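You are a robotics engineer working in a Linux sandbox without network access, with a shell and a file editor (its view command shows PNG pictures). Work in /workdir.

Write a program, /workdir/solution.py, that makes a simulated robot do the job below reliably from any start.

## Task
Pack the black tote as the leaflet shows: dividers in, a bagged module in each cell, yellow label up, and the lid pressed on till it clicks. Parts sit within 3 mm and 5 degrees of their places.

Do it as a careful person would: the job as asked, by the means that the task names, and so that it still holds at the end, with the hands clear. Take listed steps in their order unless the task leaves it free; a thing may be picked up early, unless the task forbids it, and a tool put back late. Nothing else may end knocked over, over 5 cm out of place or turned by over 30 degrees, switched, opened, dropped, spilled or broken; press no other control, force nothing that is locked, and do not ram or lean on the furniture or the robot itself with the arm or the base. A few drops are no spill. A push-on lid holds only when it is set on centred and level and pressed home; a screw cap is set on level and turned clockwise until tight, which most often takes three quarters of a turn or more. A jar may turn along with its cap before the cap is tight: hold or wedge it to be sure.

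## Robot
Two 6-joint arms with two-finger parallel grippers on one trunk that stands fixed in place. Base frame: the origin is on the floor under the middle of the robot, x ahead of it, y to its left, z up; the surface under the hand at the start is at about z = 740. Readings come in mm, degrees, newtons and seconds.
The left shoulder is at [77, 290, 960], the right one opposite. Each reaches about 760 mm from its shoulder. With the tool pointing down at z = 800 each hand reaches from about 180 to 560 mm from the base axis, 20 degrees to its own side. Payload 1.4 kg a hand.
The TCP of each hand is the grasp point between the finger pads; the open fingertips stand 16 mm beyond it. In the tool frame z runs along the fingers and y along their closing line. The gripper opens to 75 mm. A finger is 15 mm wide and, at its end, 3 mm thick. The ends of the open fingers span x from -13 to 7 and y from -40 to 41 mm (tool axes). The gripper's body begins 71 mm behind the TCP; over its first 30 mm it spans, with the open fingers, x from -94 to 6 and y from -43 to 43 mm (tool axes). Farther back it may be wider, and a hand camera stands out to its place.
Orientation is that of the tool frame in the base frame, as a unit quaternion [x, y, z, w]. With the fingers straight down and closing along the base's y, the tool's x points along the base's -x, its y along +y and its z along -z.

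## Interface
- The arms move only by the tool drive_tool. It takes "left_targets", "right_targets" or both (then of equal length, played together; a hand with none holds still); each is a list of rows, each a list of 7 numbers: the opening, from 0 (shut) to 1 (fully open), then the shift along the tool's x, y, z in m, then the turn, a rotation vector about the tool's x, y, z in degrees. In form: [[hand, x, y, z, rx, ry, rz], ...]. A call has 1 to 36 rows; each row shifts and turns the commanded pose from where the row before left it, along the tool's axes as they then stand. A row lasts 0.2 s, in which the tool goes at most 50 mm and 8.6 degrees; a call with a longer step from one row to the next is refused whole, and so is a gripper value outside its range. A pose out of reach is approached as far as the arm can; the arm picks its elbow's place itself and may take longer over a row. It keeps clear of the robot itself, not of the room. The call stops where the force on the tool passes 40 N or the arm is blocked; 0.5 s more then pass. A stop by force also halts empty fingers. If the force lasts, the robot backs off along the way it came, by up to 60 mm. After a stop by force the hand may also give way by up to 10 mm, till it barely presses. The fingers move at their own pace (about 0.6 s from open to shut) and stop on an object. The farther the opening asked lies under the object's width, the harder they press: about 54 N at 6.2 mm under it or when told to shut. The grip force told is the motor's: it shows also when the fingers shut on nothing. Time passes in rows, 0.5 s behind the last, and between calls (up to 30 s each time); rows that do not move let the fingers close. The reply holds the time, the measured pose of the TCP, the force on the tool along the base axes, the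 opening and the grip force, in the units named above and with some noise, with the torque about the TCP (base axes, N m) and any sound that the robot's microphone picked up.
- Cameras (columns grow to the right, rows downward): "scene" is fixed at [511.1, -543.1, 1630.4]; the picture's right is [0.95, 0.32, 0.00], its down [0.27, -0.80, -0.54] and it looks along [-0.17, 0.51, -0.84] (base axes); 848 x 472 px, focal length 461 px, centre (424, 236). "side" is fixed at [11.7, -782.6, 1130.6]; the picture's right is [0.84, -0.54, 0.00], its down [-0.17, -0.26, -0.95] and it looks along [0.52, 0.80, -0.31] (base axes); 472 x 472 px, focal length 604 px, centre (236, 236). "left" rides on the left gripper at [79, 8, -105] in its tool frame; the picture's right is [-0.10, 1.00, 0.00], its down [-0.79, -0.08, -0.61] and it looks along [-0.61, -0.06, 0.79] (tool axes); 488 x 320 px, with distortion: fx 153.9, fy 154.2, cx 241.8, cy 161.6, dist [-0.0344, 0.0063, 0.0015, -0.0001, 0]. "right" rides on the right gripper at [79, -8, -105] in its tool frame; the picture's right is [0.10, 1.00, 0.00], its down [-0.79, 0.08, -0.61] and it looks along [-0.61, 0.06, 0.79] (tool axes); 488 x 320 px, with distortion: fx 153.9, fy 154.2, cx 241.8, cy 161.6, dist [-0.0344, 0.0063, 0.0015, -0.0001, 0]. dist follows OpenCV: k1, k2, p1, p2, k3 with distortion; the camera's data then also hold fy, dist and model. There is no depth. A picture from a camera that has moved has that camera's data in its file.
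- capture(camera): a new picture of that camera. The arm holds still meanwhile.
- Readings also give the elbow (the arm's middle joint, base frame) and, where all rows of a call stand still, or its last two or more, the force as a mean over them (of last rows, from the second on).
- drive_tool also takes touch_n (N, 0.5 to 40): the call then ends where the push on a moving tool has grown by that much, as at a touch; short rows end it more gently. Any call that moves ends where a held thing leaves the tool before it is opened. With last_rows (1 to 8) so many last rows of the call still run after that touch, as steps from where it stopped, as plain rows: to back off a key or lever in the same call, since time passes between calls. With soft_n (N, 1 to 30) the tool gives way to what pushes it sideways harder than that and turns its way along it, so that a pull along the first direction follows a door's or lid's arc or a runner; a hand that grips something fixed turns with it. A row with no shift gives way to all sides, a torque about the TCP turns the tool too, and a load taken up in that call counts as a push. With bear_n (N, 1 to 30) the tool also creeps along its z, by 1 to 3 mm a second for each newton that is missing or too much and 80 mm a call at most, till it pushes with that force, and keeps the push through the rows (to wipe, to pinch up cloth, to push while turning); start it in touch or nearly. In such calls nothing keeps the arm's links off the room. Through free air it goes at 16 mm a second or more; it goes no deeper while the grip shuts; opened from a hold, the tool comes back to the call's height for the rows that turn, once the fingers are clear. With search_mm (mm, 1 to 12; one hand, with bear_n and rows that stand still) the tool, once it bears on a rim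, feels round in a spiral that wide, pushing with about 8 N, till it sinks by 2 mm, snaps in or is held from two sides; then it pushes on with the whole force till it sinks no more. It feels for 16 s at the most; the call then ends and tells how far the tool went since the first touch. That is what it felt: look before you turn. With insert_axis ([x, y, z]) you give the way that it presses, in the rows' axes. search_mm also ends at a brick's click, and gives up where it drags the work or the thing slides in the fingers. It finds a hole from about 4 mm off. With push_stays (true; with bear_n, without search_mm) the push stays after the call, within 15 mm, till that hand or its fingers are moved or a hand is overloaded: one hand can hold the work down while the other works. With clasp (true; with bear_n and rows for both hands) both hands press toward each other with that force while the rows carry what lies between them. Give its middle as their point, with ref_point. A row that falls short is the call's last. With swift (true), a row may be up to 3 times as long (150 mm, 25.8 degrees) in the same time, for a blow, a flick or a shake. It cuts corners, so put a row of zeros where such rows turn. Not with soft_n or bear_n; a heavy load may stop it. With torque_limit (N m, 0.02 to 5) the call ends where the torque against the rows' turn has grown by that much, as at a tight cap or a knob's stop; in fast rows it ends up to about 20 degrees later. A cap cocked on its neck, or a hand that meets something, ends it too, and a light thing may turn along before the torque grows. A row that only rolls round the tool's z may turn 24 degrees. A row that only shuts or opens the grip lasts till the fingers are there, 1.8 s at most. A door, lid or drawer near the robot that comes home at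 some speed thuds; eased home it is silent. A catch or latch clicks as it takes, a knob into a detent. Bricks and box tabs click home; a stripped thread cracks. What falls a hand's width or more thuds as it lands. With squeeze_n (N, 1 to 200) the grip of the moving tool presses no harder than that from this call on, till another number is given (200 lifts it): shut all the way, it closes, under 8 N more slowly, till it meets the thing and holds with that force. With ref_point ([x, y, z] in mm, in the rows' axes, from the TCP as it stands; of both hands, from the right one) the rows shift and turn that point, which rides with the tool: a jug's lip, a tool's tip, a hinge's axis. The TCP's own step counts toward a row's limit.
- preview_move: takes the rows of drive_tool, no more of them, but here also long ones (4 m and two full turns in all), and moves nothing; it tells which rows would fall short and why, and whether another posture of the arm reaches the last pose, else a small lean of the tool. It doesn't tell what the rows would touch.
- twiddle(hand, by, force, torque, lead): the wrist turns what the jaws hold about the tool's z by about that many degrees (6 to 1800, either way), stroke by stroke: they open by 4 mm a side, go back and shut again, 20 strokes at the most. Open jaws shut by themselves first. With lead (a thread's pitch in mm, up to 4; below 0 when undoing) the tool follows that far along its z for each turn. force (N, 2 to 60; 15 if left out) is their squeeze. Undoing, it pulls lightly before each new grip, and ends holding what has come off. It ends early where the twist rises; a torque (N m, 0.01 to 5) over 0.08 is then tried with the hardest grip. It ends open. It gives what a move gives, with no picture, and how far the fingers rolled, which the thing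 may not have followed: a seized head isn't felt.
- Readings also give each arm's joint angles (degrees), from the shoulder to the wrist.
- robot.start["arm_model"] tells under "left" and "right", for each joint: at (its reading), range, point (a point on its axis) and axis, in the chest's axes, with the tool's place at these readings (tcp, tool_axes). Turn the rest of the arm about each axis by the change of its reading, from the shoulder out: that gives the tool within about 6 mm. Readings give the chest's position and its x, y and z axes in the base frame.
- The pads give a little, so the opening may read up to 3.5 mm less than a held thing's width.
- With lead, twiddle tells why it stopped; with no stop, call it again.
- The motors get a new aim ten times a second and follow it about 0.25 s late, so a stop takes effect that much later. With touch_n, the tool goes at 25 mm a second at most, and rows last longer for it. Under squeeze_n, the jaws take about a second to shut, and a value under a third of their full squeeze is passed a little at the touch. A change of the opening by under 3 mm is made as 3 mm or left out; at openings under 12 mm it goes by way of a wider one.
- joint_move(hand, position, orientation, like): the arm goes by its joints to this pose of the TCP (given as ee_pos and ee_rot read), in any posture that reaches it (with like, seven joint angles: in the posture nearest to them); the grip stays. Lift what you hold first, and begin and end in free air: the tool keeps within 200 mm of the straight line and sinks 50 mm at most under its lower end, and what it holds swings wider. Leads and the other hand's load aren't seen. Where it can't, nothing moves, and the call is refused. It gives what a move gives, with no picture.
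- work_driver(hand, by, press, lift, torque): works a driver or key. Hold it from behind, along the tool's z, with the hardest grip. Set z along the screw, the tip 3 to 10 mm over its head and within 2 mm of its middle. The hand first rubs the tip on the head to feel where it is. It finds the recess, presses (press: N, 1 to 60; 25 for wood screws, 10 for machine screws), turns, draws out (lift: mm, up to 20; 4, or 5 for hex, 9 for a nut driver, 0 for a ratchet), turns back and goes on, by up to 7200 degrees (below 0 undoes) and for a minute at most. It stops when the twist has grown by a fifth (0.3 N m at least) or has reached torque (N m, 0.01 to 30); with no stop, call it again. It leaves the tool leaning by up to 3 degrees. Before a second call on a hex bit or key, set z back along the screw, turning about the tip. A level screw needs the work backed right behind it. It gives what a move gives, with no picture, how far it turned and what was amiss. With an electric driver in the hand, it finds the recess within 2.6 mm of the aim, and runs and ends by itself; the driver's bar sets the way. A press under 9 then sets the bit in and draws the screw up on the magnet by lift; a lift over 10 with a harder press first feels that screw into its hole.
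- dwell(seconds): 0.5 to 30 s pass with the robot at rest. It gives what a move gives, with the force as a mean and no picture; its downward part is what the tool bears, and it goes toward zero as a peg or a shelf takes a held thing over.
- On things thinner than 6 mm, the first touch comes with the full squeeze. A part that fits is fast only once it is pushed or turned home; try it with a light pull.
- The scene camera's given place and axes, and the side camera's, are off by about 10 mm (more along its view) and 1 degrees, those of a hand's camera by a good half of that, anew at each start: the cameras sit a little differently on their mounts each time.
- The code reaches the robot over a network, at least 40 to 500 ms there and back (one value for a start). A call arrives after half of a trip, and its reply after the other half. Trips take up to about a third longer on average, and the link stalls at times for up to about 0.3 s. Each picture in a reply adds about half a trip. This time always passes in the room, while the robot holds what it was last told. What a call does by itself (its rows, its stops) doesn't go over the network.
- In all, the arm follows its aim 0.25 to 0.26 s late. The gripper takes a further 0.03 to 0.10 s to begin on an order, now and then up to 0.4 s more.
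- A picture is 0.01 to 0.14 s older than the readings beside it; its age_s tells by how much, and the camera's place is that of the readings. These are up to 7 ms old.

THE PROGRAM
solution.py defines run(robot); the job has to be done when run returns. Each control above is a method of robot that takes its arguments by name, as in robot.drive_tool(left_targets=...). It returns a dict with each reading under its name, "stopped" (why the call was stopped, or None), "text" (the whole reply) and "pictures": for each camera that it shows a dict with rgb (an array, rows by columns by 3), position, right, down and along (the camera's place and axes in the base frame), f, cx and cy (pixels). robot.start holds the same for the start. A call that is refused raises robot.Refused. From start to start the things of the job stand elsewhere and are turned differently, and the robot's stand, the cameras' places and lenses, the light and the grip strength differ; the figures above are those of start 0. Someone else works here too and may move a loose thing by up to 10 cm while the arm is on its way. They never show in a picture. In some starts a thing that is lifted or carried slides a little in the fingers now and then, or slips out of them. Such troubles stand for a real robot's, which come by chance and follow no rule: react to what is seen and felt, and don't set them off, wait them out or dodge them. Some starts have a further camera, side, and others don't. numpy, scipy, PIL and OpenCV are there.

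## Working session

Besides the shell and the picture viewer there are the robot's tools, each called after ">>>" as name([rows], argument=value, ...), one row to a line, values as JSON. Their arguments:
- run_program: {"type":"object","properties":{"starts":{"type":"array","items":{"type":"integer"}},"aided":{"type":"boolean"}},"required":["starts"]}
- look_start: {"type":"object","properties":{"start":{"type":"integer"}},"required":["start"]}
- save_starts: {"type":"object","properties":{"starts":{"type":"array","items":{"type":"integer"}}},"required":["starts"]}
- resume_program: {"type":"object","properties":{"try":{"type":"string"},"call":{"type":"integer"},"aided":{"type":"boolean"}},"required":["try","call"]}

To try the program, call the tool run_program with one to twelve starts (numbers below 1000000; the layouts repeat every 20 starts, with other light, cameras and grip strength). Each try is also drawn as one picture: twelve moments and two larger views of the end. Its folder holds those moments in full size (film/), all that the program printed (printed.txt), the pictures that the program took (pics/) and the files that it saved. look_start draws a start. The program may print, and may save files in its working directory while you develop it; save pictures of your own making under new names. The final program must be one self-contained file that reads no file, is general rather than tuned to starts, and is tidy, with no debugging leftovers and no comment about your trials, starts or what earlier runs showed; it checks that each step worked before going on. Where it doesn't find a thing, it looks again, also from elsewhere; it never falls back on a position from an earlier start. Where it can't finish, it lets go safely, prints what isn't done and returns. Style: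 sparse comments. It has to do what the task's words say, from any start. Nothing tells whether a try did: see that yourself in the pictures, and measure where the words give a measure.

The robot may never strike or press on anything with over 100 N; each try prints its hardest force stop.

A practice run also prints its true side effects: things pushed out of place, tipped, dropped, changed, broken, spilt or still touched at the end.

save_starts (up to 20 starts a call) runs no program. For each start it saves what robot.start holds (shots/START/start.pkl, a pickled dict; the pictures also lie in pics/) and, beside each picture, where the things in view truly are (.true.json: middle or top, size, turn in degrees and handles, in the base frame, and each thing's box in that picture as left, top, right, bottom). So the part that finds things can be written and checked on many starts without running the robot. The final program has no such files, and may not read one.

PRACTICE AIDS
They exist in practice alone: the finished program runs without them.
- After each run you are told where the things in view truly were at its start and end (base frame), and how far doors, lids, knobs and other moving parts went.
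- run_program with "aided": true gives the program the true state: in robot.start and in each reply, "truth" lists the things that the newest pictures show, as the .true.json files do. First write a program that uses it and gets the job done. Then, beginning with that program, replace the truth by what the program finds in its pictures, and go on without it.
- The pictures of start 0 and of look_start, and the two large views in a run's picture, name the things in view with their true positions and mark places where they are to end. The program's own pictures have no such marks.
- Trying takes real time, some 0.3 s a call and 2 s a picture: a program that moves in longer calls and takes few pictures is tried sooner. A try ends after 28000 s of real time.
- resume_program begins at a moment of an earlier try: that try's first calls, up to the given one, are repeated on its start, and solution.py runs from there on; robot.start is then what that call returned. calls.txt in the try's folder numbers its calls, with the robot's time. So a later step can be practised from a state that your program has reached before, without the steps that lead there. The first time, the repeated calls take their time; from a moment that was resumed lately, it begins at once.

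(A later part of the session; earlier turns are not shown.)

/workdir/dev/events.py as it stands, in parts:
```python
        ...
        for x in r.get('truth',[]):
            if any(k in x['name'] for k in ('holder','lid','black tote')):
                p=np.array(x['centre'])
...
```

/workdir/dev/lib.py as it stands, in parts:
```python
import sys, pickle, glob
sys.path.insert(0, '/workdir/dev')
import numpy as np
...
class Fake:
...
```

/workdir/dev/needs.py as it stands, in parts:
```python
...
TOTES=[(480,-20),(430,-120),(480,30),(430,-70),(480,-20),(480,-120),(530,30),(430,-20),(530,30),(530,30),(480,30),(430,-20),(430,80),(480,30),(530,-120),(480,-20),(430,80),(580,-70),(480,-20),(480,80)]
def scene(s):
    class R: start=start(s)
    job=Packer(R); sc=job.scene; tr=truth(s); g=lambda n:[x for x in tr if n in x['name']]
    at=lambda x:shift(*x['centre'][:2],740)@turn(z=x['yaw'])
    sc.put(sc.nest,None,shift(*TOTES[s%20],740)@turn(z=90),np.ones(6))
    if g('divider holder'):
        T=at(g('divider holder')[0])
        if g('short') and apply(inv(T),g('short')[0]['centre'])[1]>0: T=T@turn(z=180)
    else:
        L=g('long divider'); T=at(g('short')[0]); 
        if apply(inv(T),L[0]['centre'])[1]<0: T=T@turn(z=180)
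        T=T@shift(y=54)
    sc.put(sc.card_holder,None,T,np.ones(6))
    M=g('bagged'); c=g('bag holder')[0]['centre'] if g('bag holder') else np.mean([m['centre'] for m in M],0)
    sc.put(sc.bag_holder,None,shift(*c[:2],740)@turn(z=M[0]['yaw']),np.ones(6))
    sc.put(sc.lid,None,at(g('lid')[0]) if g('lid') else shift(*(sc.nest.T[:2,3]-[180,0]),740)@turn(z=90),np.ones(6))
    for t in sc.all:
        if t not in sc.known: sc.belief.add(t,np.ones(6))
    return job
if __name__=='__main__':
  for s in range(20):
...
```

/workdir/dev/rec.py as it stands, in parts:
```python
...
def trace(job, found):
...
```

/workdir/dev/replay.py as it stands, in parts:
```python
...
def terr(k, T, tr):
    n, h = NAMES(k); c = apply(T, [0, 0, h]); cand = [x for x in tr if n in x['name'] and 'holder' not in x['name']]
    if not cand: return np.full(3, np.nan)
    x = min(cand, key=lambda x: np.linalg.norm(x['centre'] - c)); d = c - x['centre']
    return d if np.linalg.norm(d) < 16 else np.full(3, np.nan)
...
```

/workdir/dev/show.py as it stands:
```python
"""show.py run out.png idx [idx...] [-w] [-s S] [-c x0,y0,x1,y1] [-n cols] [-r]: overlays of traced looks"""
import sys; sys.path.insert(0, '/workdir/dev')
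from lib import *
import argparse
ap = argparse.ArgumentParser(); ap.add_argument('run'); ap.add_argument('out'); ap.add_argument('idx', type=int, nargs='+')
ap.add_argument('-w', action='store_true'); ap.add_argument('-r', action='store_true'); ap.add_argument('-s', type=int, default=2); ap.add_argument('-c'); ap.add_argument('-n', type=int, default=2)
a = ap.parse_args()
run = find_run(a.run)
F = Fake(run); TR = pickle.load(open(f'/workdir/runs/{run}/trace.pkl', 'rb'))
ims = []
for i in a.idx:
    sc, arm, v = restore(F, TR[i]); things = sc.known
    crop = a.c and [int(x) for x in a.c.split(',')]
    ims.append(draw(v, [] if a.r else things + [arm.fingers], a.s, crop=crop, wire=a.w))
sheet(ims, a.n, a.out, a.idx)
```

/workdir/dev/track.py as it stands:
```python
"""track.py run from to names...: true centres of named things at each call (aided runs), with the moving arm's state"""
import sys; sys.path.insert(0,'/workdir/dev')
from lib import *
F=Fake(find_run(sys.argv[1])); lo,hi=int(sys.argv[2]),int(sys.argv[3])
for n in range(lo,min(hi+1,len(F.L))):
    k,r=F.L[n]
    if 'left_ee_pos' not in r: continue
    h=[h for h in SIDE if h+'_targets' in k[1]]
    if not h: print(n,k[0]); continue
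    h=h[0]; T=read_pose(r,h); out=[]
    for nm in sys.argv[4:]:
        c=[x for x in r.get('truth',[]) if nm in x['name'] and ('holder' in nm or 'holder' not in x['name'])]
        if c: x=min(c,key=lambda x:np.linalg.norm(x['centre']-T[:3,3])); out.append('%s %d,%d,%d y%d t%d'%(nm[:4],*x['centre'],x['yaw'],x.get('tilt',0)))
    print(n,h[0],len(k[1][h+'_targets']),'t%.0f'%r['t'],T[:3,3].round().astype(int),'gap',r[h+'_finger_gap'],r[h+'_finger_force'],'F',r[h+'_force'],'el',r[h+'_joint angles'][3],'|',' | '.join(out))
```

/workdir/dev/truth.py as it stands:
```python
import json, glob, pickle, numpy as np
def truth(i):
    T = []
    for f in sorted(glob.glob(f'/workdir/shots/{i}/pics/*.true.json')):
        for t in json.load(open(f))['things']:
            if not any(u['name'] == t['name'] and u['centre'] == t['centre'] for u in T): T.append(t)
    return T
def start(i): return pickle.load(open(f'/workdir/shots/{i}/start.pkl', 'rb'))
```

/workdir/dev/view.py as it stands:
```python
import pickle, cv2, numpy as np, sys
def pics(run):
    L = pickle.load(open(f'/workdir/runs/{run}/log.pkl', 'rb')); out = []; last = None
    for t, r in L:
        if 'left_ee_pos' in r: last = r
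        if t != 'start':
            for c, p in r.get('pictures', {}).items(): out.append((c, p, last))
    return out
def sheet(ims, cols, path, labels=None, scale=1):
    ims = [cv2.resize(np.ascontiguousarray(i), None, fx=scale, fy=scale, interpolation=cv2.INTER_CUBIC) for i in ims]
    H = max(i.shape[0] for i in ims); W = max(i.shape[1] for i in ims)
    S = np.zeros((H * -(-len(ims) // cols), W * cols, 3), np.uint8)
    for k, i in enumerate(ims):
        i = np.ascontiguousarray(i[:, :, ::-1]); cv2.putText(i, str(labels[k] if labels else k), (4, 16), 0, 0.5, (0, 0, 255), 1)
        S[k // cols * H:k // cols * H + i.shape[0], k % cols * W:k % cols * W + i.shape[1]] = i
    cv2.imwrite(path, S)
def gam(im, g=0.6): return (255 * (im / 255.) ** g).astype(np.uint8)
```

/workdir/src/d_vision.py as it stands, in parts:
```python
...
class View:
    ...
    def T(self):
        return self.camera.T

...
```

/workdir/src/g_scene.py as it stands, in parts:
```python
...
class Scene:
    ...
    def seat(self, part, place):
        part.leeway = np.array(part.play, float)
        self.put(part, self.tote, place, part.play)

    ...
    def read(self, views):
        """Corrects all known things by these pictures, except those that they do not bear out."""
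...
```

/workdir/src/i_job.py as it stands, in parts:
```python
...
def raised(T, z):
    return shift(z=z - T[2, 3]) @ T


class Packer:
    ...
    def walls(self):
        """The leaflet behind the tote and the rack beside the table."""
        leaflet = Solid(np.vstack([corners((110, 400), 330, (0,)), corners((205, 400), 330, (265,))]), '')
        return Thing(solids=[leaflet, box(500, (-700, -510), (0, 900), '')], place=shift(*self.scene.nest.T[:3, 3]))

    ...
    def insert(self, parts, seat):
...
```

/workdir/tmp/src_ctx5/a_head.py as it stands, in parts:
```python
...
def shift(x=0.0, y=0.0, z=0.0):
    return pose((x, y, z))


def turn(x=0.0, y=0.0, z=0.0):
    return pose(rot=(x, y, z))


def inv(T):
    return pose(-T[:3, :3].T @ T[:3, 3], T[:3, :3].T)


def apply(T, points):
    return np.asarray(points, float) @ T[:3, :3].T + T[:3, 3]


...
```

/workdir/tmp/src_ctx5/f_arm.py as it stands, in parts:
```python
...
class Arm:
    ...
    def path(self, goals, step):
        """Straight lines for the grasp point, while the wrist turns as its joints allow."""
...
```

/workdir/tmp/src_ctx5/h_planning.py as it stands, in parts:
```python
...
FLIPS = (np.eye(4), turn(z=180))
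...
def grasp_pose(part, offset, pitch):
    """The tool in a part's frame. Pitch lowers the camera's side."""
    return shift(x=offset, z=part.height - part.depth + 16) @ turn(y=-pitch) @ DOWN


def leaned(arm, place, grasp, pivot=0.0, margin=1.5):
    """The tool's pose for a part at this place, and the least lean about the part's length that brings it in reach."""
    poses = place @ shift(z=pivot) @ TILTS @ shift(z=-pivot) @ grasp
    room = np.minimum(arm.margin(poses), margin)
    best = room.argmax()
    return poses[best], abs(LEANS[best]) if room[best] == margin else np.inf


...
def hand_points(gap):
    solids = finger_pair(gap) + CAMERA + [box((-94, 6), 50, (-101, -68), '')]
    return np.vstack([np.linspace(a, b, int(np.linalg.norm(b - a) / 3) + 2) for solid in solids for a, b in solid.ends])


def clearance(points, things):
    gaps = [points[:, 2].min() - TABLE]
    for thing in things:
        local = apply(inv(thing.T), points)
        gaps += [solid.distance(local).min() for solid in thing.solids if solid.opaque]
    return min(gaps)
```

View /workdir/tmp/a.png

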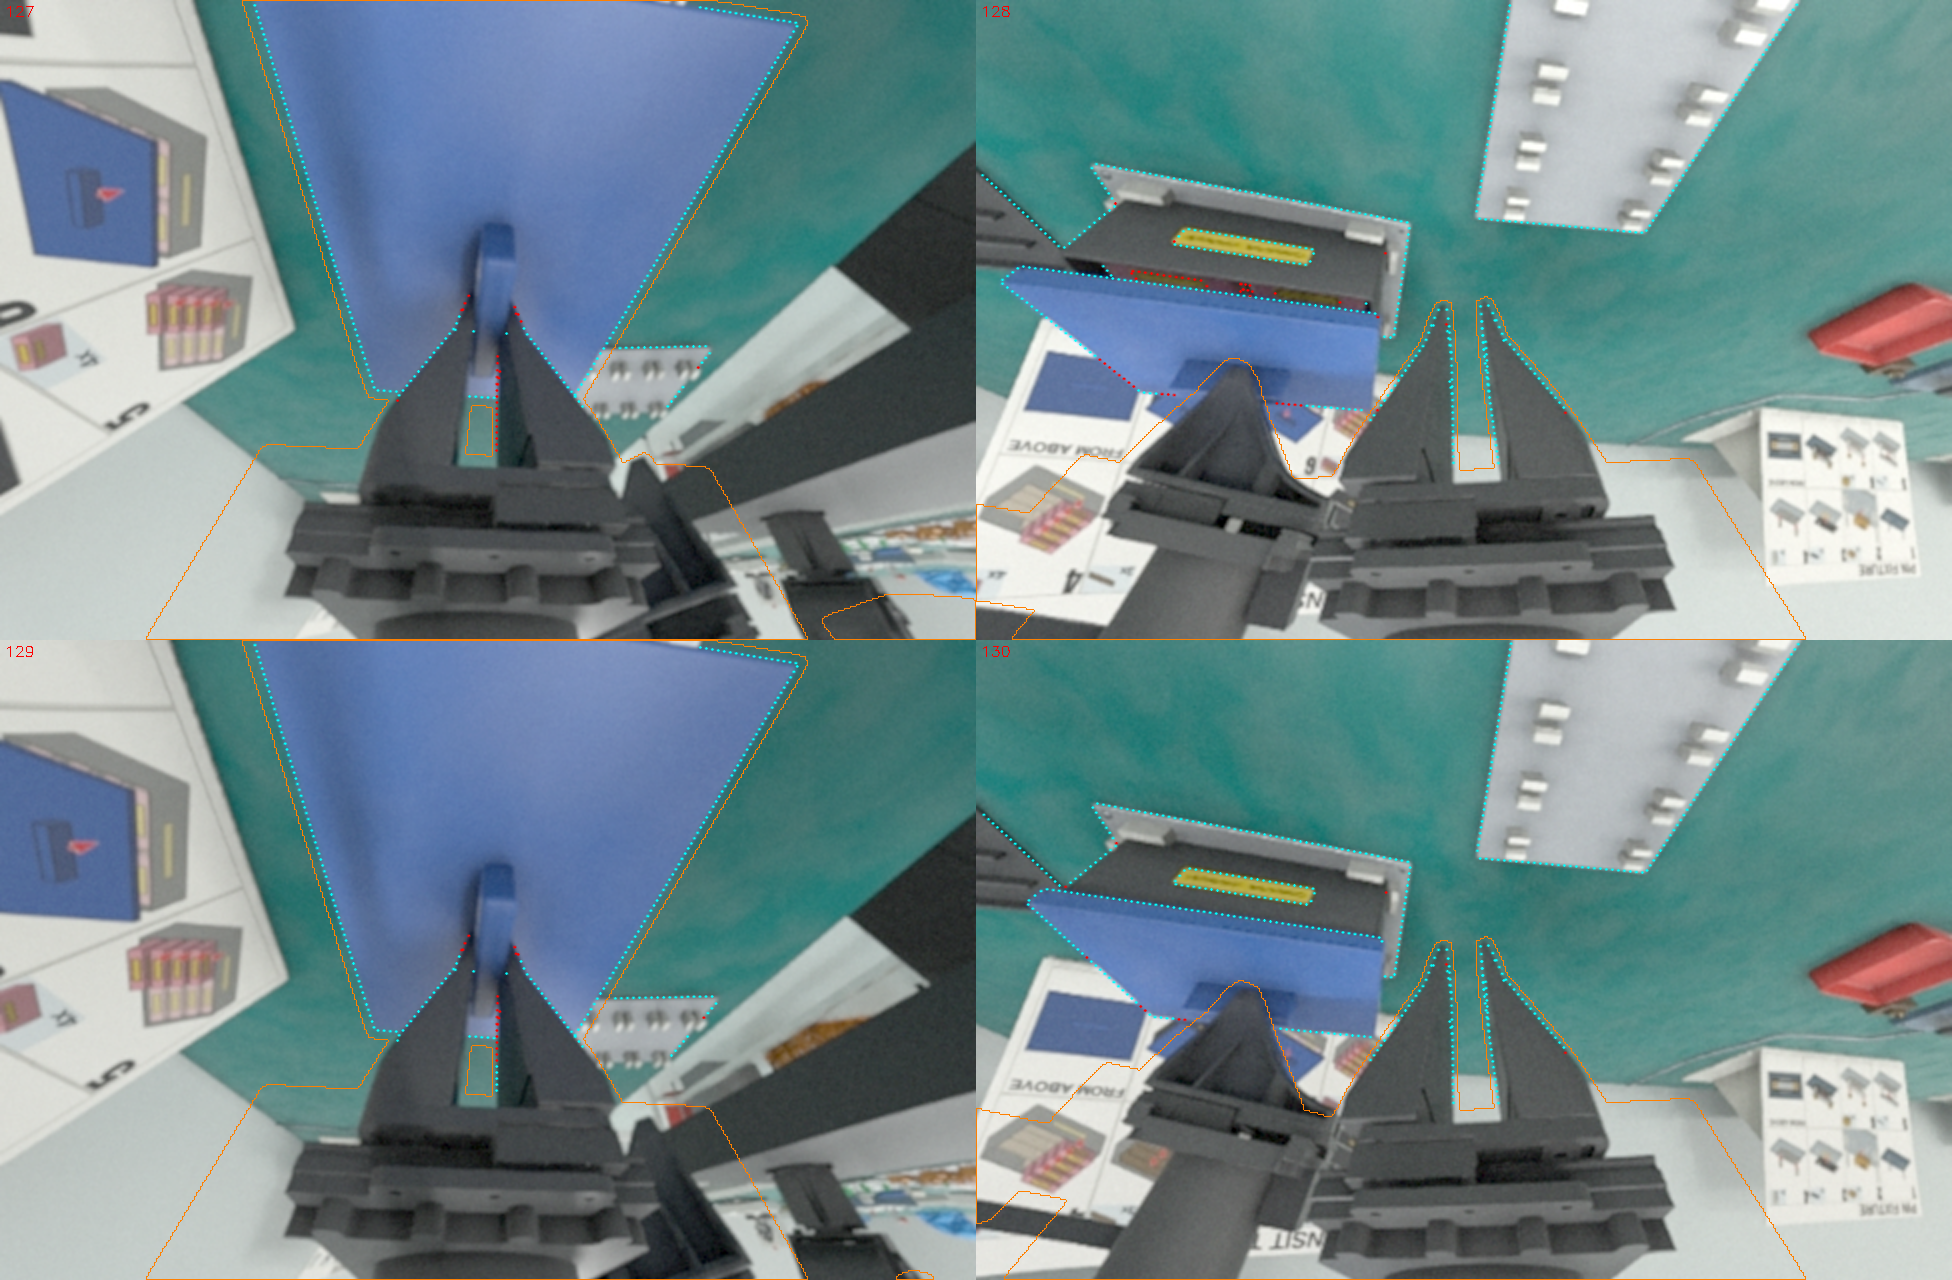

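```bash
cd /workdir; grep -n "plan module\|release\|opened\|PLACED mod\|BLOCK" runs/016_start41/log.txt | sed -n 9,60p | cut -c1-140 | head -24; python3 dev/show.py 016_start168 tmp/a.png 105 107 -s 2 -r; python3 dev/track.py 016_start168 485 492 module
```

```text
142:p44 plan module right pitch,offset,lean,tilt (10,0,0.00,0.00)
171:p52 release True 775.00 [0.5 -0.3 28.6 0.1 -0.3 -0.0] [-0.6 -0.2 -1.3] 4.57
172:p52 opened 25.40 [0.0 -0.7 28.7 0.1 -0.3 -0.1]
173:p54 PLACED module (75,120) [0.1 -0.8 0.0 0.0 -0.0 -0.6]
175:p54 plan module right pitch,offset,lean,tilt (0,0,0.00,0.00)
208:p62 release True 761.00 [-0.0 -0.5 16.5 -0.1 -0.3 -0.1] [0.7 0.2 1.2] 6.39
209:p62 opened 25.40 [-0.0 -0.2 15.2 -0.1 -0.2 -0.1]
210:p64 PLACED module (82,110) [1.1 -0.8 -0.0 0.0 0.0 0.1]
212:p64 plan module right pitch,offset,lean,tilt (0,0,0.25,0.00)
239:p72 release True 763.00 [0.2 -0.0 17.8 -0.3 -0.0 0.1] [-1.8 -2.8 0.0] 6.11
240:p72 opened 25.40 [-0.8 0.7 16.6 -0.1 0.2 0.2]
241:p74 PLACED module (84,109) [0.5 -0.6 -0.0 0.0 0.0 -0.1]
243:p74 plan module right pitch,offset,lean,tilt (-10,0,0.00,0.00)
273:p82 release True 774.00 [0.4 -0.5 28.5 0.1 0.1 -0.0] [0.4 0.1 0.0] 5.18
274:p82 opened 25.40 [0.8 -0.5 27.9 -0.1 0.1 0.0]
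275:p84 PLACED module (81,88) [1.5 -1.4 0.0 0.0 0.0 -0.1]
277:p84 plan module right pitch,offset,lean,tilt (10,0,0.00,0.00)
300:p92 release True 776.00 [0.5 0.5 29.5 0.2 0.0 0.2] [0.3 0.0 0.9] 4.84
301:p92 opened 25.40 [0.4 0.8 28.9 0.3 0.2 0.2]
302:p94 PLACED module (111,126) [0.1 1.5 -0.0 -0.0 -0.0 -0.3]
304:p94 plan module right pitch,offset,lean,tilt (10,0,0.00,0.00)
329:p102 release True 765.00 [-0.1 0.5 18.5 -0.1 0.2 0.1] [0.2 -0.1 -1.0] 4.51
330:p102 opened 25.40 [0.3 1.2 18.0 0.1 0.2 0.1]
331:p104 PLACED module (90,107) [0.3 1.5 -0.0 -0.0 -0.0 -0.0]
485 r 1 t678 [ 582 -175  800] gap 42.2 0.1 F [7.8, 1.5, -0.8] el 34.4 | modu 578,-180,774 y-80 t0
486 r 1 t679 [ 582 -174  801] gap 42.2 0.0 F [-0.7, 0.4, 0.1] el 34.7 | modu 578,-180,774 y-80 t0
487 r 2 t681 [ 582 -174  805] gap 20.5 33.9 F [-2.4, -0.3, 0.1] el 33.3 | modu 579,-178,775 y-80 t1
488 r 7 t683 [ 580 -173  860] gap 0.0 13.9 F [-7.6, -1.5, -1.3] el 33.3 | modu 547,-174,765 y-81 t90
489 dwell
```

View /workdir/tmp/a.png

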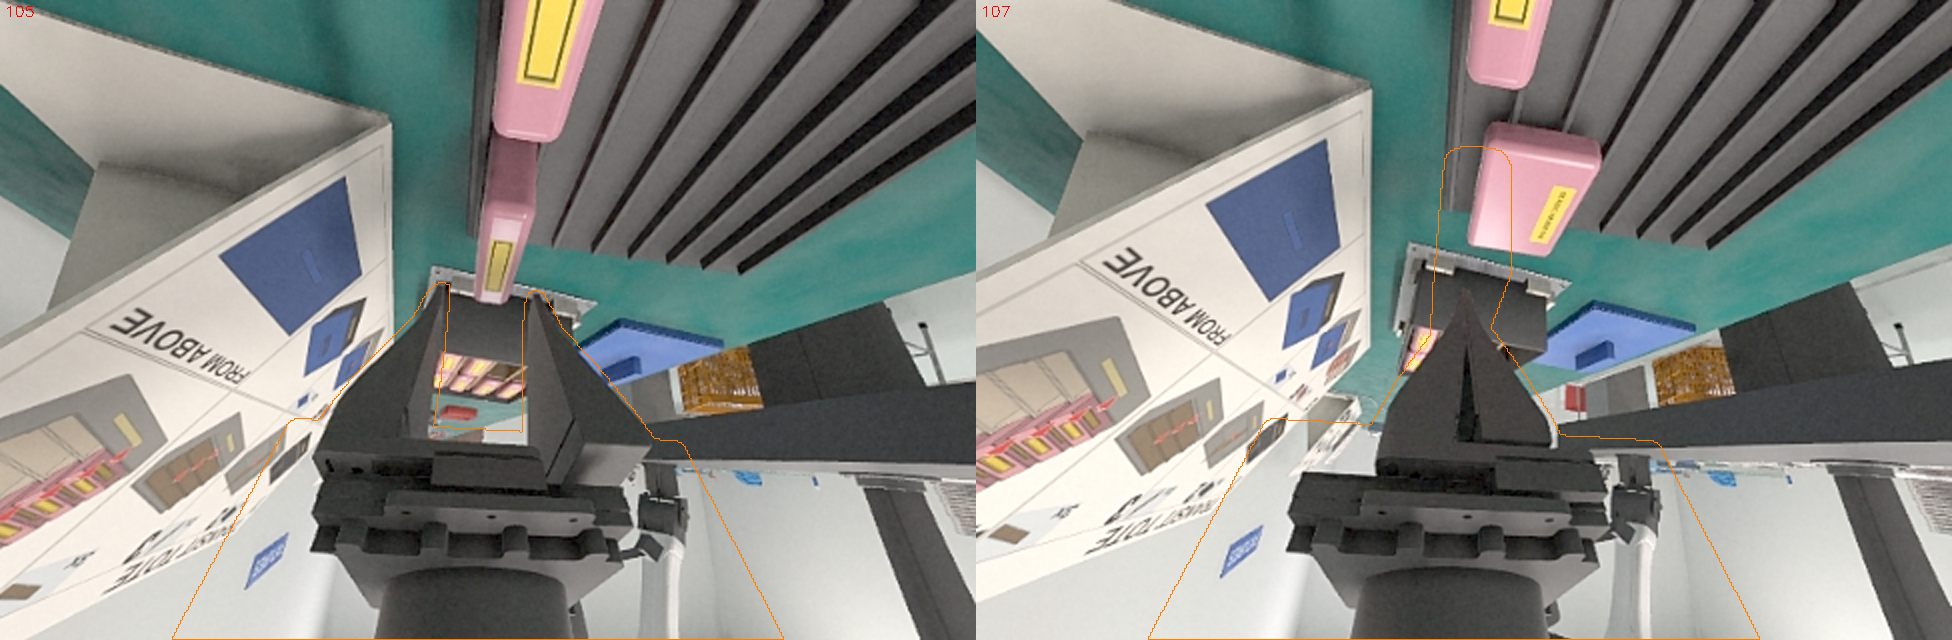

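```bash
cd /workdir; cat > dev/mods.py <<'E'
"""mods.py runs: history of the true places of things in the tote, in the tote's frame"""
import sys; sys.path.insert(0,'/workdir/dev')
from lib import *
for key in sys.argv[1:]:
    run=key.split('/')[-1]; F=Fake(run); tote=None; H={}
    for n,(c,r) in enumerate(F.L):
        tr=r.get('truth',[])
        for x in tr:
            if 'black tote' in x['name']: tote=np.array(x['centre'])
        for x in tr:
            if 'module' in x['name'] and tote is not None:
                d=np.array(x['centre'])-tote
                if abs(d[0])<60 and abs(d[1])<90 and d[2]<0.5:
                    k=(int(np.floor(d[0]/31)),int(np.sign(d[1]))); e=(d[0]-(k[0]+.5)*31, d[1]-43.5*k[1], x['yaw']%180-90)
                    h=H.setdefault(k,[])
                    if not h or np.abs(np.subtract(e,h[-1][1])).max()>1.6: h.append((n,e))
    print(run,' | '.join('%d,%d:'%k+' '.join('%s%+.1f,%+.1f%s'%('@%d '%n if len(h)>1 else '',e[0],e[1],' %+d°'%e[2] if abs(e[2])>1 else '') for n,e in h) for k,h in H.items()))
E
python3 dev/mods.py runs/016_start*
```

```text
016_start104 1,1:-1.5,-0.5 | 0,1:+0.5,+2.5 | -1,1:+0.5,+2.5 | -2,1:-1.5,+2.5 | 1,-1:-2.5,+1.5 | 0,-1:+0.5,+2.5 | -1,-1:-1.5,+2.5 | -2,-1:+1.5,+1.5
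016_start125 1,1:-1.5,+0.5 | 0,1:-0.5,+0.5 | -1,1:-0.5,+0.5 | -2,1:+0.5,+1.5 | 1,-1:-0.5,-0.5 | 0,-1:+1.5,-1.5 | -1,-1:+1.5,-0.5 | -2,-1:+1.5,-0.5
016_start146 
016_start168 1,1:-1.5,-1.5 | 0,1:+1.5,-0.5 | -1,1:+0.5,+1.5 | -2,1:-1.5,+0.5 +4° | 1,-1:-2.5,+0.5 | 0,-1:-0.5,-1.5
016_start189 
016_start210 1,1:-2.5,-1.5 -2° | 0,1:-0.5,+2.5 | -1,1:+1.5,+1.5 | -2,1:+0.5,+2.5 | 1,-1:-0.5,-0.5 | 0,-1:+0.5,+0.5 | -1,-1:-0.5,+0.5 | -2,-1:+1.5,+0.5
016_start232 1,1:-0.5,+0.5 | 0,1:+0.5,-1.5 | -1,1:@327 +2.5,+2.5 @328 +0.5,+2.5 | -2,1:+1.5,-0.5 | 1,-1:-0.5,-0.5 | 0,-1:+0.5,-0.5 | -1,-1:+1.5,-0.5 | -2,-1:+0.5,-0.5
016_start254 
016_start279 1,1:-1.5,-3.5 | 0,1:+0.5,-2.5 | -1,1:+1.5,-0.5 | -2,1:+2.5,-0.5 | 1,-1:+1.5,-0.5 | 0,-1:+0.5,+0.5 | -1,-1:+0.5,+1.5 | -2,-1:+1.5,+0.5
016_start41 1,1:+0.5,+4.5 | 0,1:+1.5,+1.5 | -1,1:+1.5,+0.5 | -2,1:+2.5,+1.5 | 1,-1:-1.5,-0.5 | 0,-1:-0.5,+0.5 | -1,-1:-0.5,+0.5 | -2,-1:+0.5,-1.5
016_start62 1,1:-1.5,-1.5 | 0,1:-1.5,-1.5 | -1,1:-0.5,-0.5 | -2,1:-0.5,+2.5 | 1,-1:-1.5,-0.5 | 0,-1:-0.5,-0.5 | -1,-1:-2.5,-1.5 | -2,-1:-1.5,-0.5
016_start83 1,1:-2.5,+1.5 | 0,1:-1.5,+0.5 | -1,1:-0.5,+1.5 | -2,1:-0.5,+1.5 | 1,-1:-1.5,-0.5 | 0,-1:+0.5,+0.5 | -1,-1:+2.5,-0.5 | -2,-1:+2.5,-0.5
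```

```bash
cd /workdir; cat > dev/drops.py <<'E'
"""drops.py runs: for each module (lengthwise, lateral; base axes y, x): true offset before opening, after, and the estimates"""
import sys; sys.path.insert(0,'/workdir/dev')
from lib import *
rows=[]
for key in [a for a in sys.argv[1:] if a!='-v']:
    run=key.split('/')[-1]; F=Fake(run); TR=pickle.load(open(f'/workdir/runs/{run}/trace.pkl','rb'))
    tote=None; prev=None
    for i,(a,b) in enumerate(zip(TR,TR[1:])):
        held=[x for x in a['things'] if x[2] and x[0]>8]
        if not held or any(x[2] for x in b['things']): continue
        k=held[0][0]; hand=held[0][2]
        def true(n):
            tr=F.L[n][1].get('truth',[]); T=[x for x in b['things'] if x[0]==k][0][1]
            m=[x for x in tr if 'module' in x['name']]; t=[x for x in tr if 'black tote' in x['name']]
            if not m or not t: return None
            x=min(m,key=lambda x:np.linalg.norm((x['centre']-T[:3,3])[:2])); return np.r_[np.array(x['centre'])-t[0]['centre'],x.get('tilt',0)]
        def est(t):
            g=lambda k:[x for x in t['things'] if x[0]==k][0]
            tt=g(1)[1]; d=apply(inv(tt)@g(k)[1],[0,0,29]); s=np.sign(tt[1,0]); return np.array([-s*d[1],s*d[0]]),g(k)[3]
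        opens=[n for n in range(a['call'],b['call']) if F.L[n][0][0]=='drive_tool' and F.L[n][0][1].get(hand+'_targets',[[0]])[0][0]>0.1]
        if not opens or true(opens[0]-1) is None or true(opens[0]+1) is None or true(a['call']) is None and true(a['call']-1) is None: continue
        t0=true(a['call']) if true(a['call']) is not None else true(a['call']-1)
        t1,t2=true(opens[0]-1),true(opens[0]+1); seat=np.array([(np.floor(t2[0]/31)+.5)*31,43.5*np.sign(t2[1])])
        j=i+2 if i+2<len(TR) and TR[i+2]['call']==b['call']+1 else i+1
        e=est(TR[j]); sg=np.sign(seat)
        row=np.r_[est(a)[0]-t0[:2],t1[:2]-seat,t2[:2]-t1[:2],t2[:2]-seat,e[0]-t2[:2],t1[2]+1,abs(seat[0])>20]; rows.append(np.r_[row[:10]*np.tile(sg,5),row[10:]])
        if '-v' in sys.argv or np.linalg.norm(row[6:8])>2.6: print(run[4:],i,hand[0],seat,'esterr',row[:2].round(1),'at release',row[2:4],'h',row[10],'tilt',t1[3],'drop',row[4:6],'end',row[6:8],'end esterr',row[8:10].round(1),e[1])
R=np.array(rows)
for nm,m in (('inner',R[:,11]==0),('outer',R[:,11]==1)):
    print(nm,m.sum(),'(outward +) esterr, at release, drop, end, end esterr\n mean',R[m,:11].mean(0),'\n std ',R[m,:11].std(0))
E
python3 dev/drops.py runs/016_start* runs/015_start31
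```

```text
start104 82 r [-46.5  43.5] esterr [0.2 0.1] at release [-1.5  1.5] h 29.0 tilt 1.0 drop [0. 1.] end [-1.5  2.5] end esterr [ 0.5 -0.1] (74, 77)
start104 92 r [ 46.5 -43.5] esterr [ 0.2 -0.8] at release [-1.5  1.5] h 29.0 tilt 1.0 drop [-1.  0.] end [-2.5  1.5] end esterr [ 0.4 -0.7] (96, 115)
start104 112 r [-15.5 -43.5] esterr [-0.1 -1. ] at release [-1.5  2.5] h 19.0 tilt 0.0 drop [0. 0.] end [-1.5  2.5] end esterr [ 0.3 -1.5] (63, 77)
start210 51 l [46.5 43.5] esterr [-0.1  0.7] at release [-1.5 -0.5] h 29.0 tilt 1.0 drop [-1. -1.] end [-2.5 -1.5] end esterr [0.8 0.7] (67, 80)
start279 52 l [46.5 43.5] esterr [-0.3  1.2] at release [-0.5 -1.5] h 30.0 tilt 1.0 drop [-1. -2.] end [-1.5 -3.5] end esterr [-0.8  2.8] (95, 127)
start41 52 r [46.5 43.5] esterr [-0.2 -0.3] at release [0.5 1.5] h 29.0 tilt 1.0 drop [0. 3.] end [0.5 4.5] end esterr [-0.2 -4.1] (75, 120)
start41 82 r [-46.5  43.5] esterr [-1.   0.7] at release [2.5 1.5] h 29.0 tilt 0.0 drop [0. 0.] end [2.5 1.5] end esterr [-0.6  0.3] (81, 88)
start62 112 r [-15.5 -43.5] esterr [ 0.8 -1. ] at release [-1.5 -1.5] h 15.0 tilt 1.0 drop [-1.  0.] end [-2.5 -1.5] end esterr [ 0.5 -0.9] (69, 84)
start83 51 r [46.5 43.5] esterr [ 0.4 -0.5] at release [-2.5  1.5] h 29.0 tilt 1.0 drop [0. 0.] end [-2.5  1.5] end esterr [ 0.8 -0.1] (106, 123)
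start31 81 r [-46.5  43.5] esterr [ 0.2 -0.8] at release [1.5 0.5] h 29.0 tilt 0.0 drop [0. 2.] end [1.5 2.5] end esterr [-0.3 -0.9] (64, 77)
inner 39 (outward +) esterr, at release, drop, end, end esterr
 mean [ 0.02  0.23 -0.14  0.06  0.    0.18 -0.14  0.24  0.06  0.34 16.79] 
 std  [0.35 1.03 1.07 1.15 0.51 0.78 1.1  1.39 0.55 0.56 3.  ]
outer 39 (outward +) esterr, at release, drop, end, end esterr
 mean [ 0.04  0.46 -0.88  0.17 -0.1   0.26 -0.99  0.42  0.02  0.26 28.1 ] 
 std  [0.48 0.77 1.03 1.02 0.71 0.81 1.17 1.44 0.53 0.94 1.84]
```

View /workdir/start0/pics/000_scene.png

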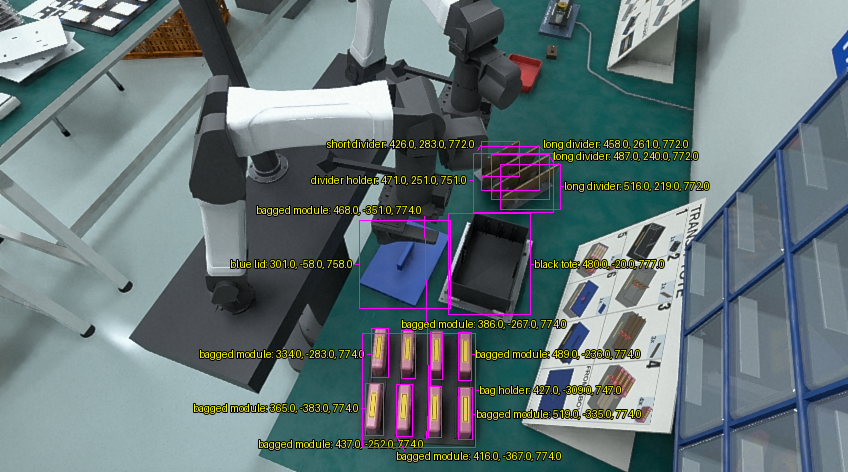

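```bash
cd /workdir; python3 -c "
import json;d=json.load(open('shots/0/pics/000_scene.true.json'));print(d if not isinstance(d,list) else d[:6])" | cut -c1-1500; cat runs/016_start41/printed.txt | head -5; python3 -c "
import cv2;im=cv2.imread('/workdir/runs/016_start41/film.png');print(im.shape)"; ls runs/016_start41/film
```

```text
{'time_s': 0.0, 'things': [{'name': 'short divider', 'centre': [426.0, 283.0, 772.0], 'size': [119.0, 3.0, 52.0], 'yaw': -126.0, 'tilt': 4, 'foot_top_z': [746.0, 798.0], 'box': [481, 141, 519, 176]}, {'name': 'long divider', 'centre': [458.0, 261.0, 772.0], 'size': [177.0, 3.0, 52.0], 'yaw': -126.0, 'tilt': 3, 'foot_top_z': [746.0, 798.0], 'box': [481, 146, 539, 190]}, {'name': 'long divider', 'centre': [487.0, 240.0, 772.0], 'size': [177.0, 3.0, 52.0], 'yaw': -126.0, 'tilt': 3, 'foot_top_z': [746.0, 798.0], 'box': [491, 154, 549, 199]}, {'name': 'long divider', 'centre': [516.0, 219.0, 772.0], 'size': [177.0, 3.0, 52.0], 'yaw': -126.0, 'tilt': 3, 'foot_top_z': [746.0, 798.0], 'box': [500, 164, 560, 209]}, {'name': 'bagged module', 'centre': [334.0, -283.0, 774.0], 'size': [78.0, 21.0, 58.0], 'yaw': -73.0, 'tilt': 0, 'foot_top_z': [745.0, 803.0], 'box': [371, 328, 388, 377]}, {'name': 'bagged module', 'centre': [386.0, -267.0, 774.0], 'size': [78.0, 21.0, 58.0], 'yaw': -73.0, 'tilt': 0, 'foot_top_z': [745.0, 803.0], 'box': [401, 330, 415, 378]}, {'name': 'bagged module', 'centre': [437.0, -252.0, 774.0], 'size': [78.0, 21.0, 58.0], 'yaw': -73.0, 'tilt': 0, 'foot_top_z': [745.0, 803.0], 'box': [430, 331, 442, 379]}, {'name': 'bagged module', 'centre': [489.0, -236.0, 774.0], 'size': [78.0, 21.0, 58.0], 'yaw': -73.0, 'tilt': 0, 'foot_top_z': [745.0, 803.0], 'box': [458, 332, 471, 380]}, {'name': 'bagged module', 'centre': [365.0, -383.0, 774.0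], 'size': [78.0, 21.0, 58.0], 'yaw
(1000, 1280, 3)
00_0s.png
01_31s.png
02_70s.png
03_100s.png
04_144s.png
05_181s.png
06_256s.png
07_317s.png
08_439s.png
09_545s.png
10_711s.png
11_753s.png
```

```bash
cd /workdir; cat dev/needs.py | head -24; cat > tmp/t.py <<'E'
import sys; sys.path.insert(0,'/workdir/dev')
from lib import *
src=open('/workdir/dev/needs.py').read()
exec(src[src.index('def scene'):src.index('if __name__')] if '__name__' in src else src[src.index('def scene'):src.index('\nfor ')])
for s in (17,14,6):
    job=scene(s); sc=job.scene
    for k,(p,y) in enumerate(zip(sc.longs,(-31,0,31))): sc.seat(p,shift(0,y,7))
    sc.seat(sc.short,shift(0,0,7)@turn(z=90))
    m=sc.modules[0]
    for x,y in ((43.8,46),(-43.8,46),(43.8,15.5),(-43.8,15.5),(43.8,-46),(-43.8,-46)):
        goal=sc.tote.T@shift(x,y,7); 
        if goal[0,3]<sc.tote.T[0,3]: goal=sc.tote.T@shift(x,-y,7)
        if y<0: continue
        for arm in sc.arms:
            out=[]
            for pitch in (-40,-20,0,20,35,50,58,66,74):
                best=(99,0)
                for flip in FLIPS:
                    g=grasp_pose(m,0,pitch); T,l=leaned(arm,raised(goal,775)@flip,g,0,3)
                    if l<best[0]: best=(l,clearance(apply(T,hand_points(25)),[job.walls(),sc.tote]))
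                out.append('%2d%s'%(min(best[0],99),'x' if best[1]<1 else ' '))
            print(s,goal[:2,3].round(),arm.hand[0],' '.join(out))
E
python3 tmp/t.py
```

```text
import sys; sys.path.insert(0,'/workdir/dev')
from lib import *
TOTES=[(480,-20),(430,-120),(480,30),(430,-70),(480,-20),(480,-120),(530,30),(430,-20),(530,30),(530,30),(480,30),(430,-20),(430,80),(480,30),(530,-120),(480,-20),(430,80),(580,-70),(480,-20),(480,80)]
def scene(s):
    class R: start=start(s)
    job=Packer(R); sc=job.scene; tr=truth(s); g=lambda n:[x for x in tr if n in x['name']]
    at=lambda x:shift(*x['centre'][:2],740)@turn(z=x['yaw'])
    sc.put(sc.nest,None,shift(*TOTES[s%20],740)@turn(z=90),np.ones(6))
    if g('divider holder'):
        T=at(g('divider holder')[0])
        if g('short') and apply(inv(T),g('short')[0]['centre'])[1]>0: T=T@turn(z=180)
    else:
        L=g('long divider'); T=at(g('short')[0]); 
        if apply(inv(T),L[0]['centre'])[1]<0: T=T@turn(z=180)
        T=T@shift(y=54)
    sc.put(sc.card_holder,None,T,np.ones(6))
    M=g('bagged'); c=g('bag holder')[0]['centre'] if g('bag holder') else np.mean([m['centre'] for m in M],0)
    sc.put(sc.bag_holder,None,shift(*c[:2],740)@turn(z=M[0]['yaw']),np.ones(6))
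    sc.put(sc.lid,None,at(g('lid')[0]) if g('lid') else shift(*(sc.nest.T[:2,3]-[180,0]),740)@turn(z=90),np.ones(6))
    for t in sc.all:
        if t not in sc.known: sc.belief.add(t,np.ones(6))
    return job
if __name__=='__main__':
  for s in range(20):Traceback (most recent call last):
  File "/workdir/tmp/t.py", line 6, in <module>
    job=scene(s); sc=job.scene
  File "<string>", line 5, in scene
NameError: name 'TOTES' is not defined. Did you mean: 'TOTE'?
```

```bash
cd /workdir; sed -i '/^src=open/d; s/^exec(src.*/from needs import scene/' tmp/t.py; python3 tmp/t.py
```

```text
17 [626. -26.] l 13  18  39  26  19  13  11   8   4 
17 [626. -26.] r 10  14  19  20  14  10x  8x  5x  2x
17 [ 626. -114.] l 37x 99x 99x 99x 30  23x 20x 17x 14x
17 [ 626. -114.] r  9  10  13  13  10   8   7   6   6 
17 [596. -26.] l  5  11  33  20  13   6   3   0   0 
17 [596. -26.] r  3   7  14  14   8   3   1x  0x  0x
17 [ 596. -114.] l 99x 99x 99x 34  24  16x 12x  8x  3x
17 [ 596. -114.] r  1   3   7   7   4   1   0   0   0 
14 [576. -76.] l 35x 99x 40  23  14   7   2   0   0 
14 [576. -76.] r  0   1   6   6   2   0   0x  0x  0x
14 [ 576. -164.] l 99x 99x 99x 99x 29  19x 14x 10x  5x
14 [ 576. -164.] r  0   0   1   2   0   0   0   0   0 
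14 [546. -76.] l 39x 99x 34  17   8   0   0   0   0 
14 [546. -76.] r  0   0   0   0   0   0   0x  0x  0x
14 [ 546. -164.] l 99x 99x 99x 35  22  12x  6x  0x  0x
14 [ 546. -164.] r  0   0   0   0   0   0   0   0   0 
6 [576.  74.] l  0   1   6   6   2   0   0   0   0 
6 [576.  74.] r 34x 99x 39  23  14   6   2x  0x  0x
6 [576. -14.] l  0   6  27  14   8   1   0x  0x  0x
6 [576. -14.] r  0   4  22  11   5   0   0   0   0 
6 [546.  74.] l  0   0   0   1   0   0   0   0   0 
6 [546.  74.] r 38x 99x 33  17   8   0   0x  0x  0x
6 [546. -14.] l  0  30  21   9   1   0   0x  0x  0x
6 [546. -14.] r  0   0  16   6   0   0   0   0   0 
```

```bash
cd /workdir; python3 dev/show.py 016_start41 tmp/a.png 51 53 52 54 -s 3 -c 110,30,410,230
```

```text
(no output)
```

View /workdir/tmp/a.png

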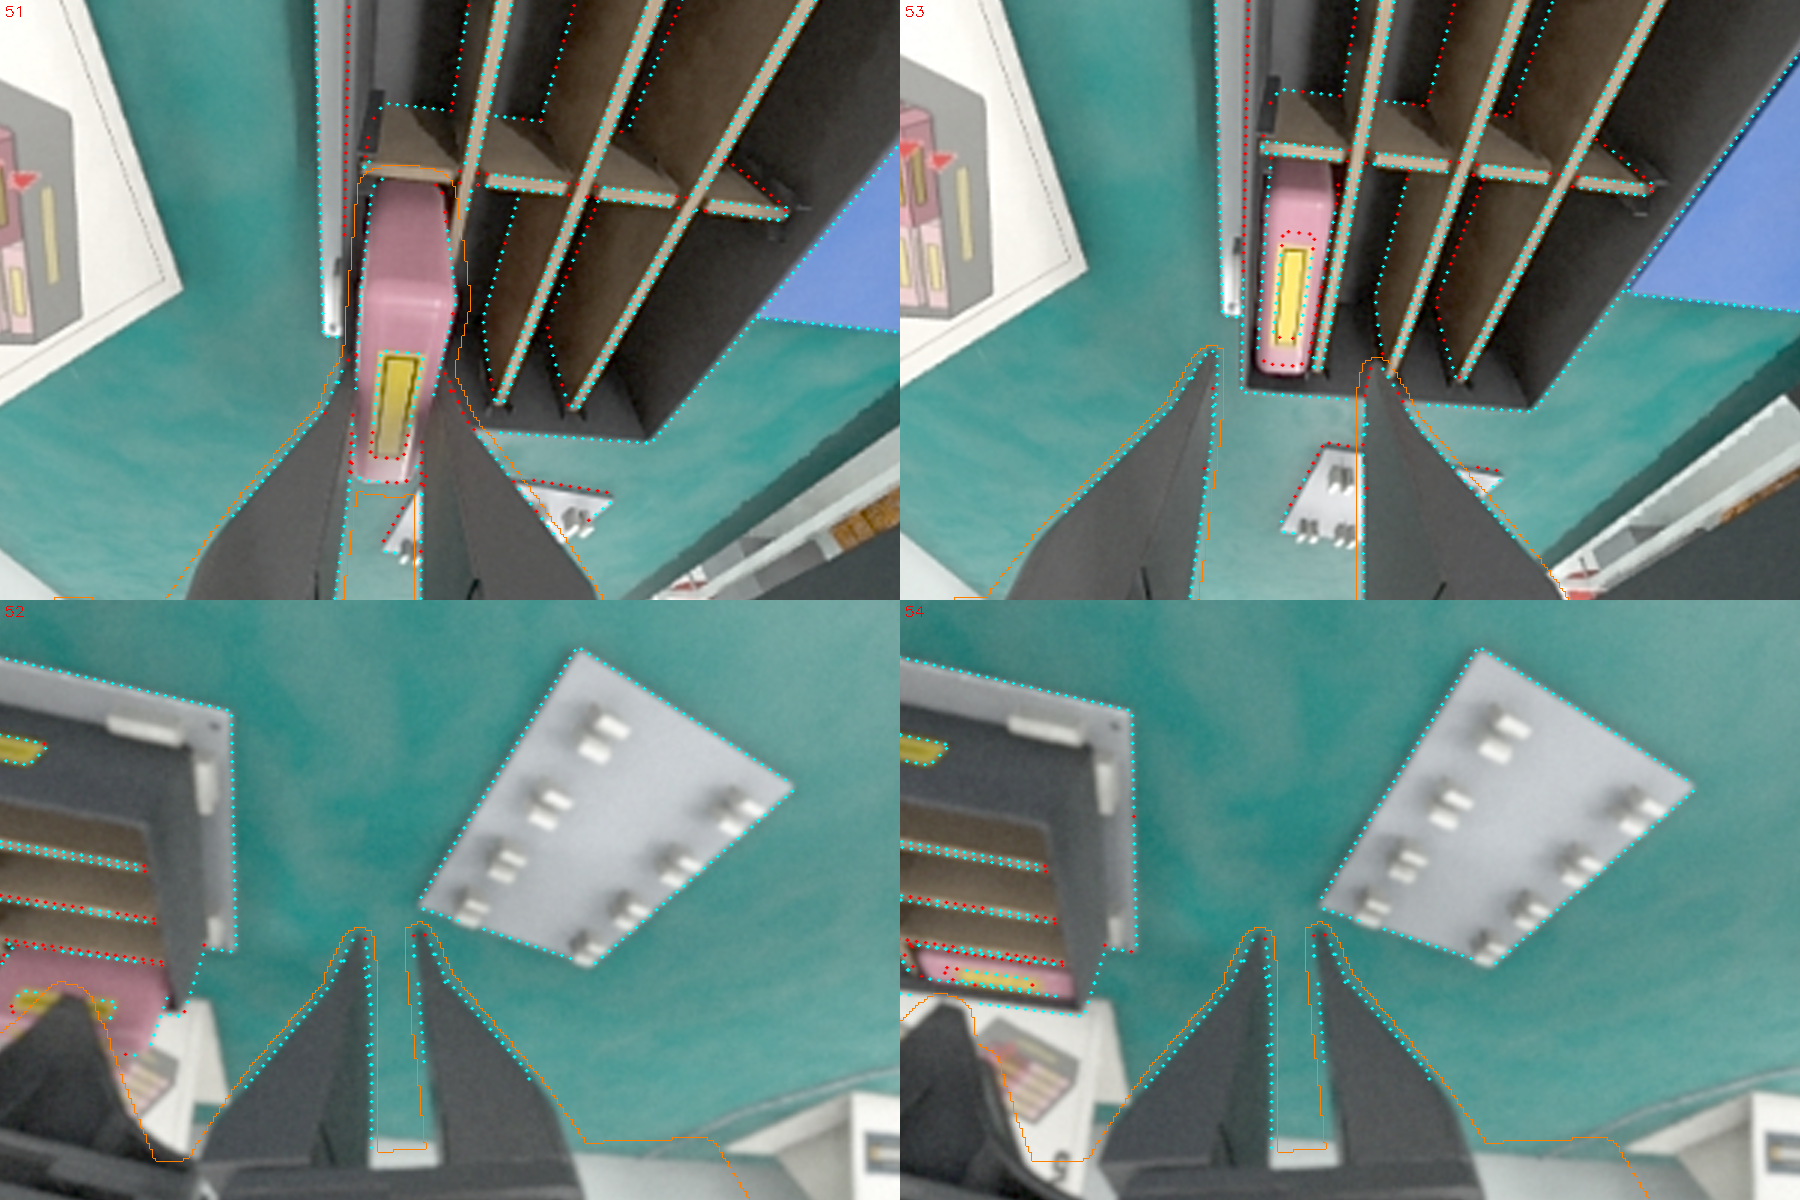

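```bash
cd /workdir; cat > tmp/t.py <<'E'
import sys; sys.path.insert(0,'/workdir/dev')
from replay import *
from needs import TOTES
for run in sorted(glob.glob('/workdir/runs/016_*')):
    run=run.split('/')[-1]; F=Fake(run); TR=pickle.load(open(f'/workdir/runs/{run}/trace.pkl','rb')); s=int(run.split('start')[1])%20
    if len(TR)<100: continue
    R=[];L=[]
    for t in TR[45:]:
        tr=F.L[t['call']][1].get('truth',[]); th={x[0]:x for x in t['things']}
        e=lambda k: terr(k,th[k][1],tr)[:2]
        n=th[0][1][:2,3]-TOTES[s]
        if th[2][2] and th[2][1][2,3]>812: L.append(np.r_[e(2)-e(1),e(2)-n,terr(2,th[2][1],tr)[2]])
        mods=[e(k) for k in range(9,17) if not th[k][2] and np.linalg.norm((th[k][1]-th[1][1])[:2,3])<80]
        R.append(np.r_[e(1)-n,e(4)-n,np.nanmean([e(k) for k in (5,6,7)],0)-n,(np.nanmean(mods,0) if mods else [np.nan]*2)-n])
    print(run,'vs nest: tote,short,longs,mods',np.nanmean(R,0).round(1),'| lid-tote, lid-nest, z',np.nanmean(L,0).round(1) if L else '')
E
python3 tmp/t.py 2>/dev/null
```

```text
016_start104 vs nest: tote,short,longs,mods [ 0.1  0.2 -0.1  0.3  0.1  0.7  0.2 -0.1] | lid-tote, lid-nest, z [-0.1 -2.1 -0.1 -1.1 -1.4]
016_start125 vs nest: tote,short,longs,mods [ 0.2 -0.3  0.2 -0.4 -0.   0.3  0.  -0.4] | lid-tote, lid-nest, z [-0.5 -1.2 -0.2 -0.8 -1.2]
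016_start168 vs nest: tote,short,longs,mods [-0.   0.4 -0.1 -0.   0.1  0.6 -0.3  0.6] | lid-tote, lid-nest, z 
016_start210 vs nest: tote,short,longs,mods [-0.   0.2 -0.2 -0.2  0.   0.8  0.   0.1] | lid-tote, lid-nest, z [-0.8  0.6 -0.9  1.  -0.4]
016_start232 vs nest: tote,short,longs,mods [ 0.2 -0.   0.6 -0.   0.  -0.3 -0.1  0.1] | lid-tote, lid-nest, z [-0.7  1.4 -0.5  1.6 -0.3]
016_start279 vs nest: tote,short,longs,mods [ 0.4 -0.5  0.2 -0.2 -0.1  0.2 -0.5  0.3] | lid-tote, lid-nest, z [-1.4  0.5 -1.1  0.   0.5]
016_start41 vs nest: tote,short,longs,mods [ 0.2 -0.7  0.1 -0.7 -0.2 -0.5 -0.5 -2.1] | lid-tote, lid-nest, z [ 0.3 -1.2  0.5 -1.5 -1.1]
016_start62 vs nest: tote,short,longs,mods [-0.2  0.2 -0.3 -0.3  0.1  0.6  0.2  0. ] | lid-tote, lid-nest, z [-1.9 -0.1 -1.3  0.5 -0.1]
016_start83 vs nest: tote,short,longs,mods [-0.3  0.4 -0.3 -0.  -0.1 -0.3 -0.2 -0. ] | lid-tote, lid-nest, z [-0.9 -1.2 -0.8 -0.4 -0.1]
```

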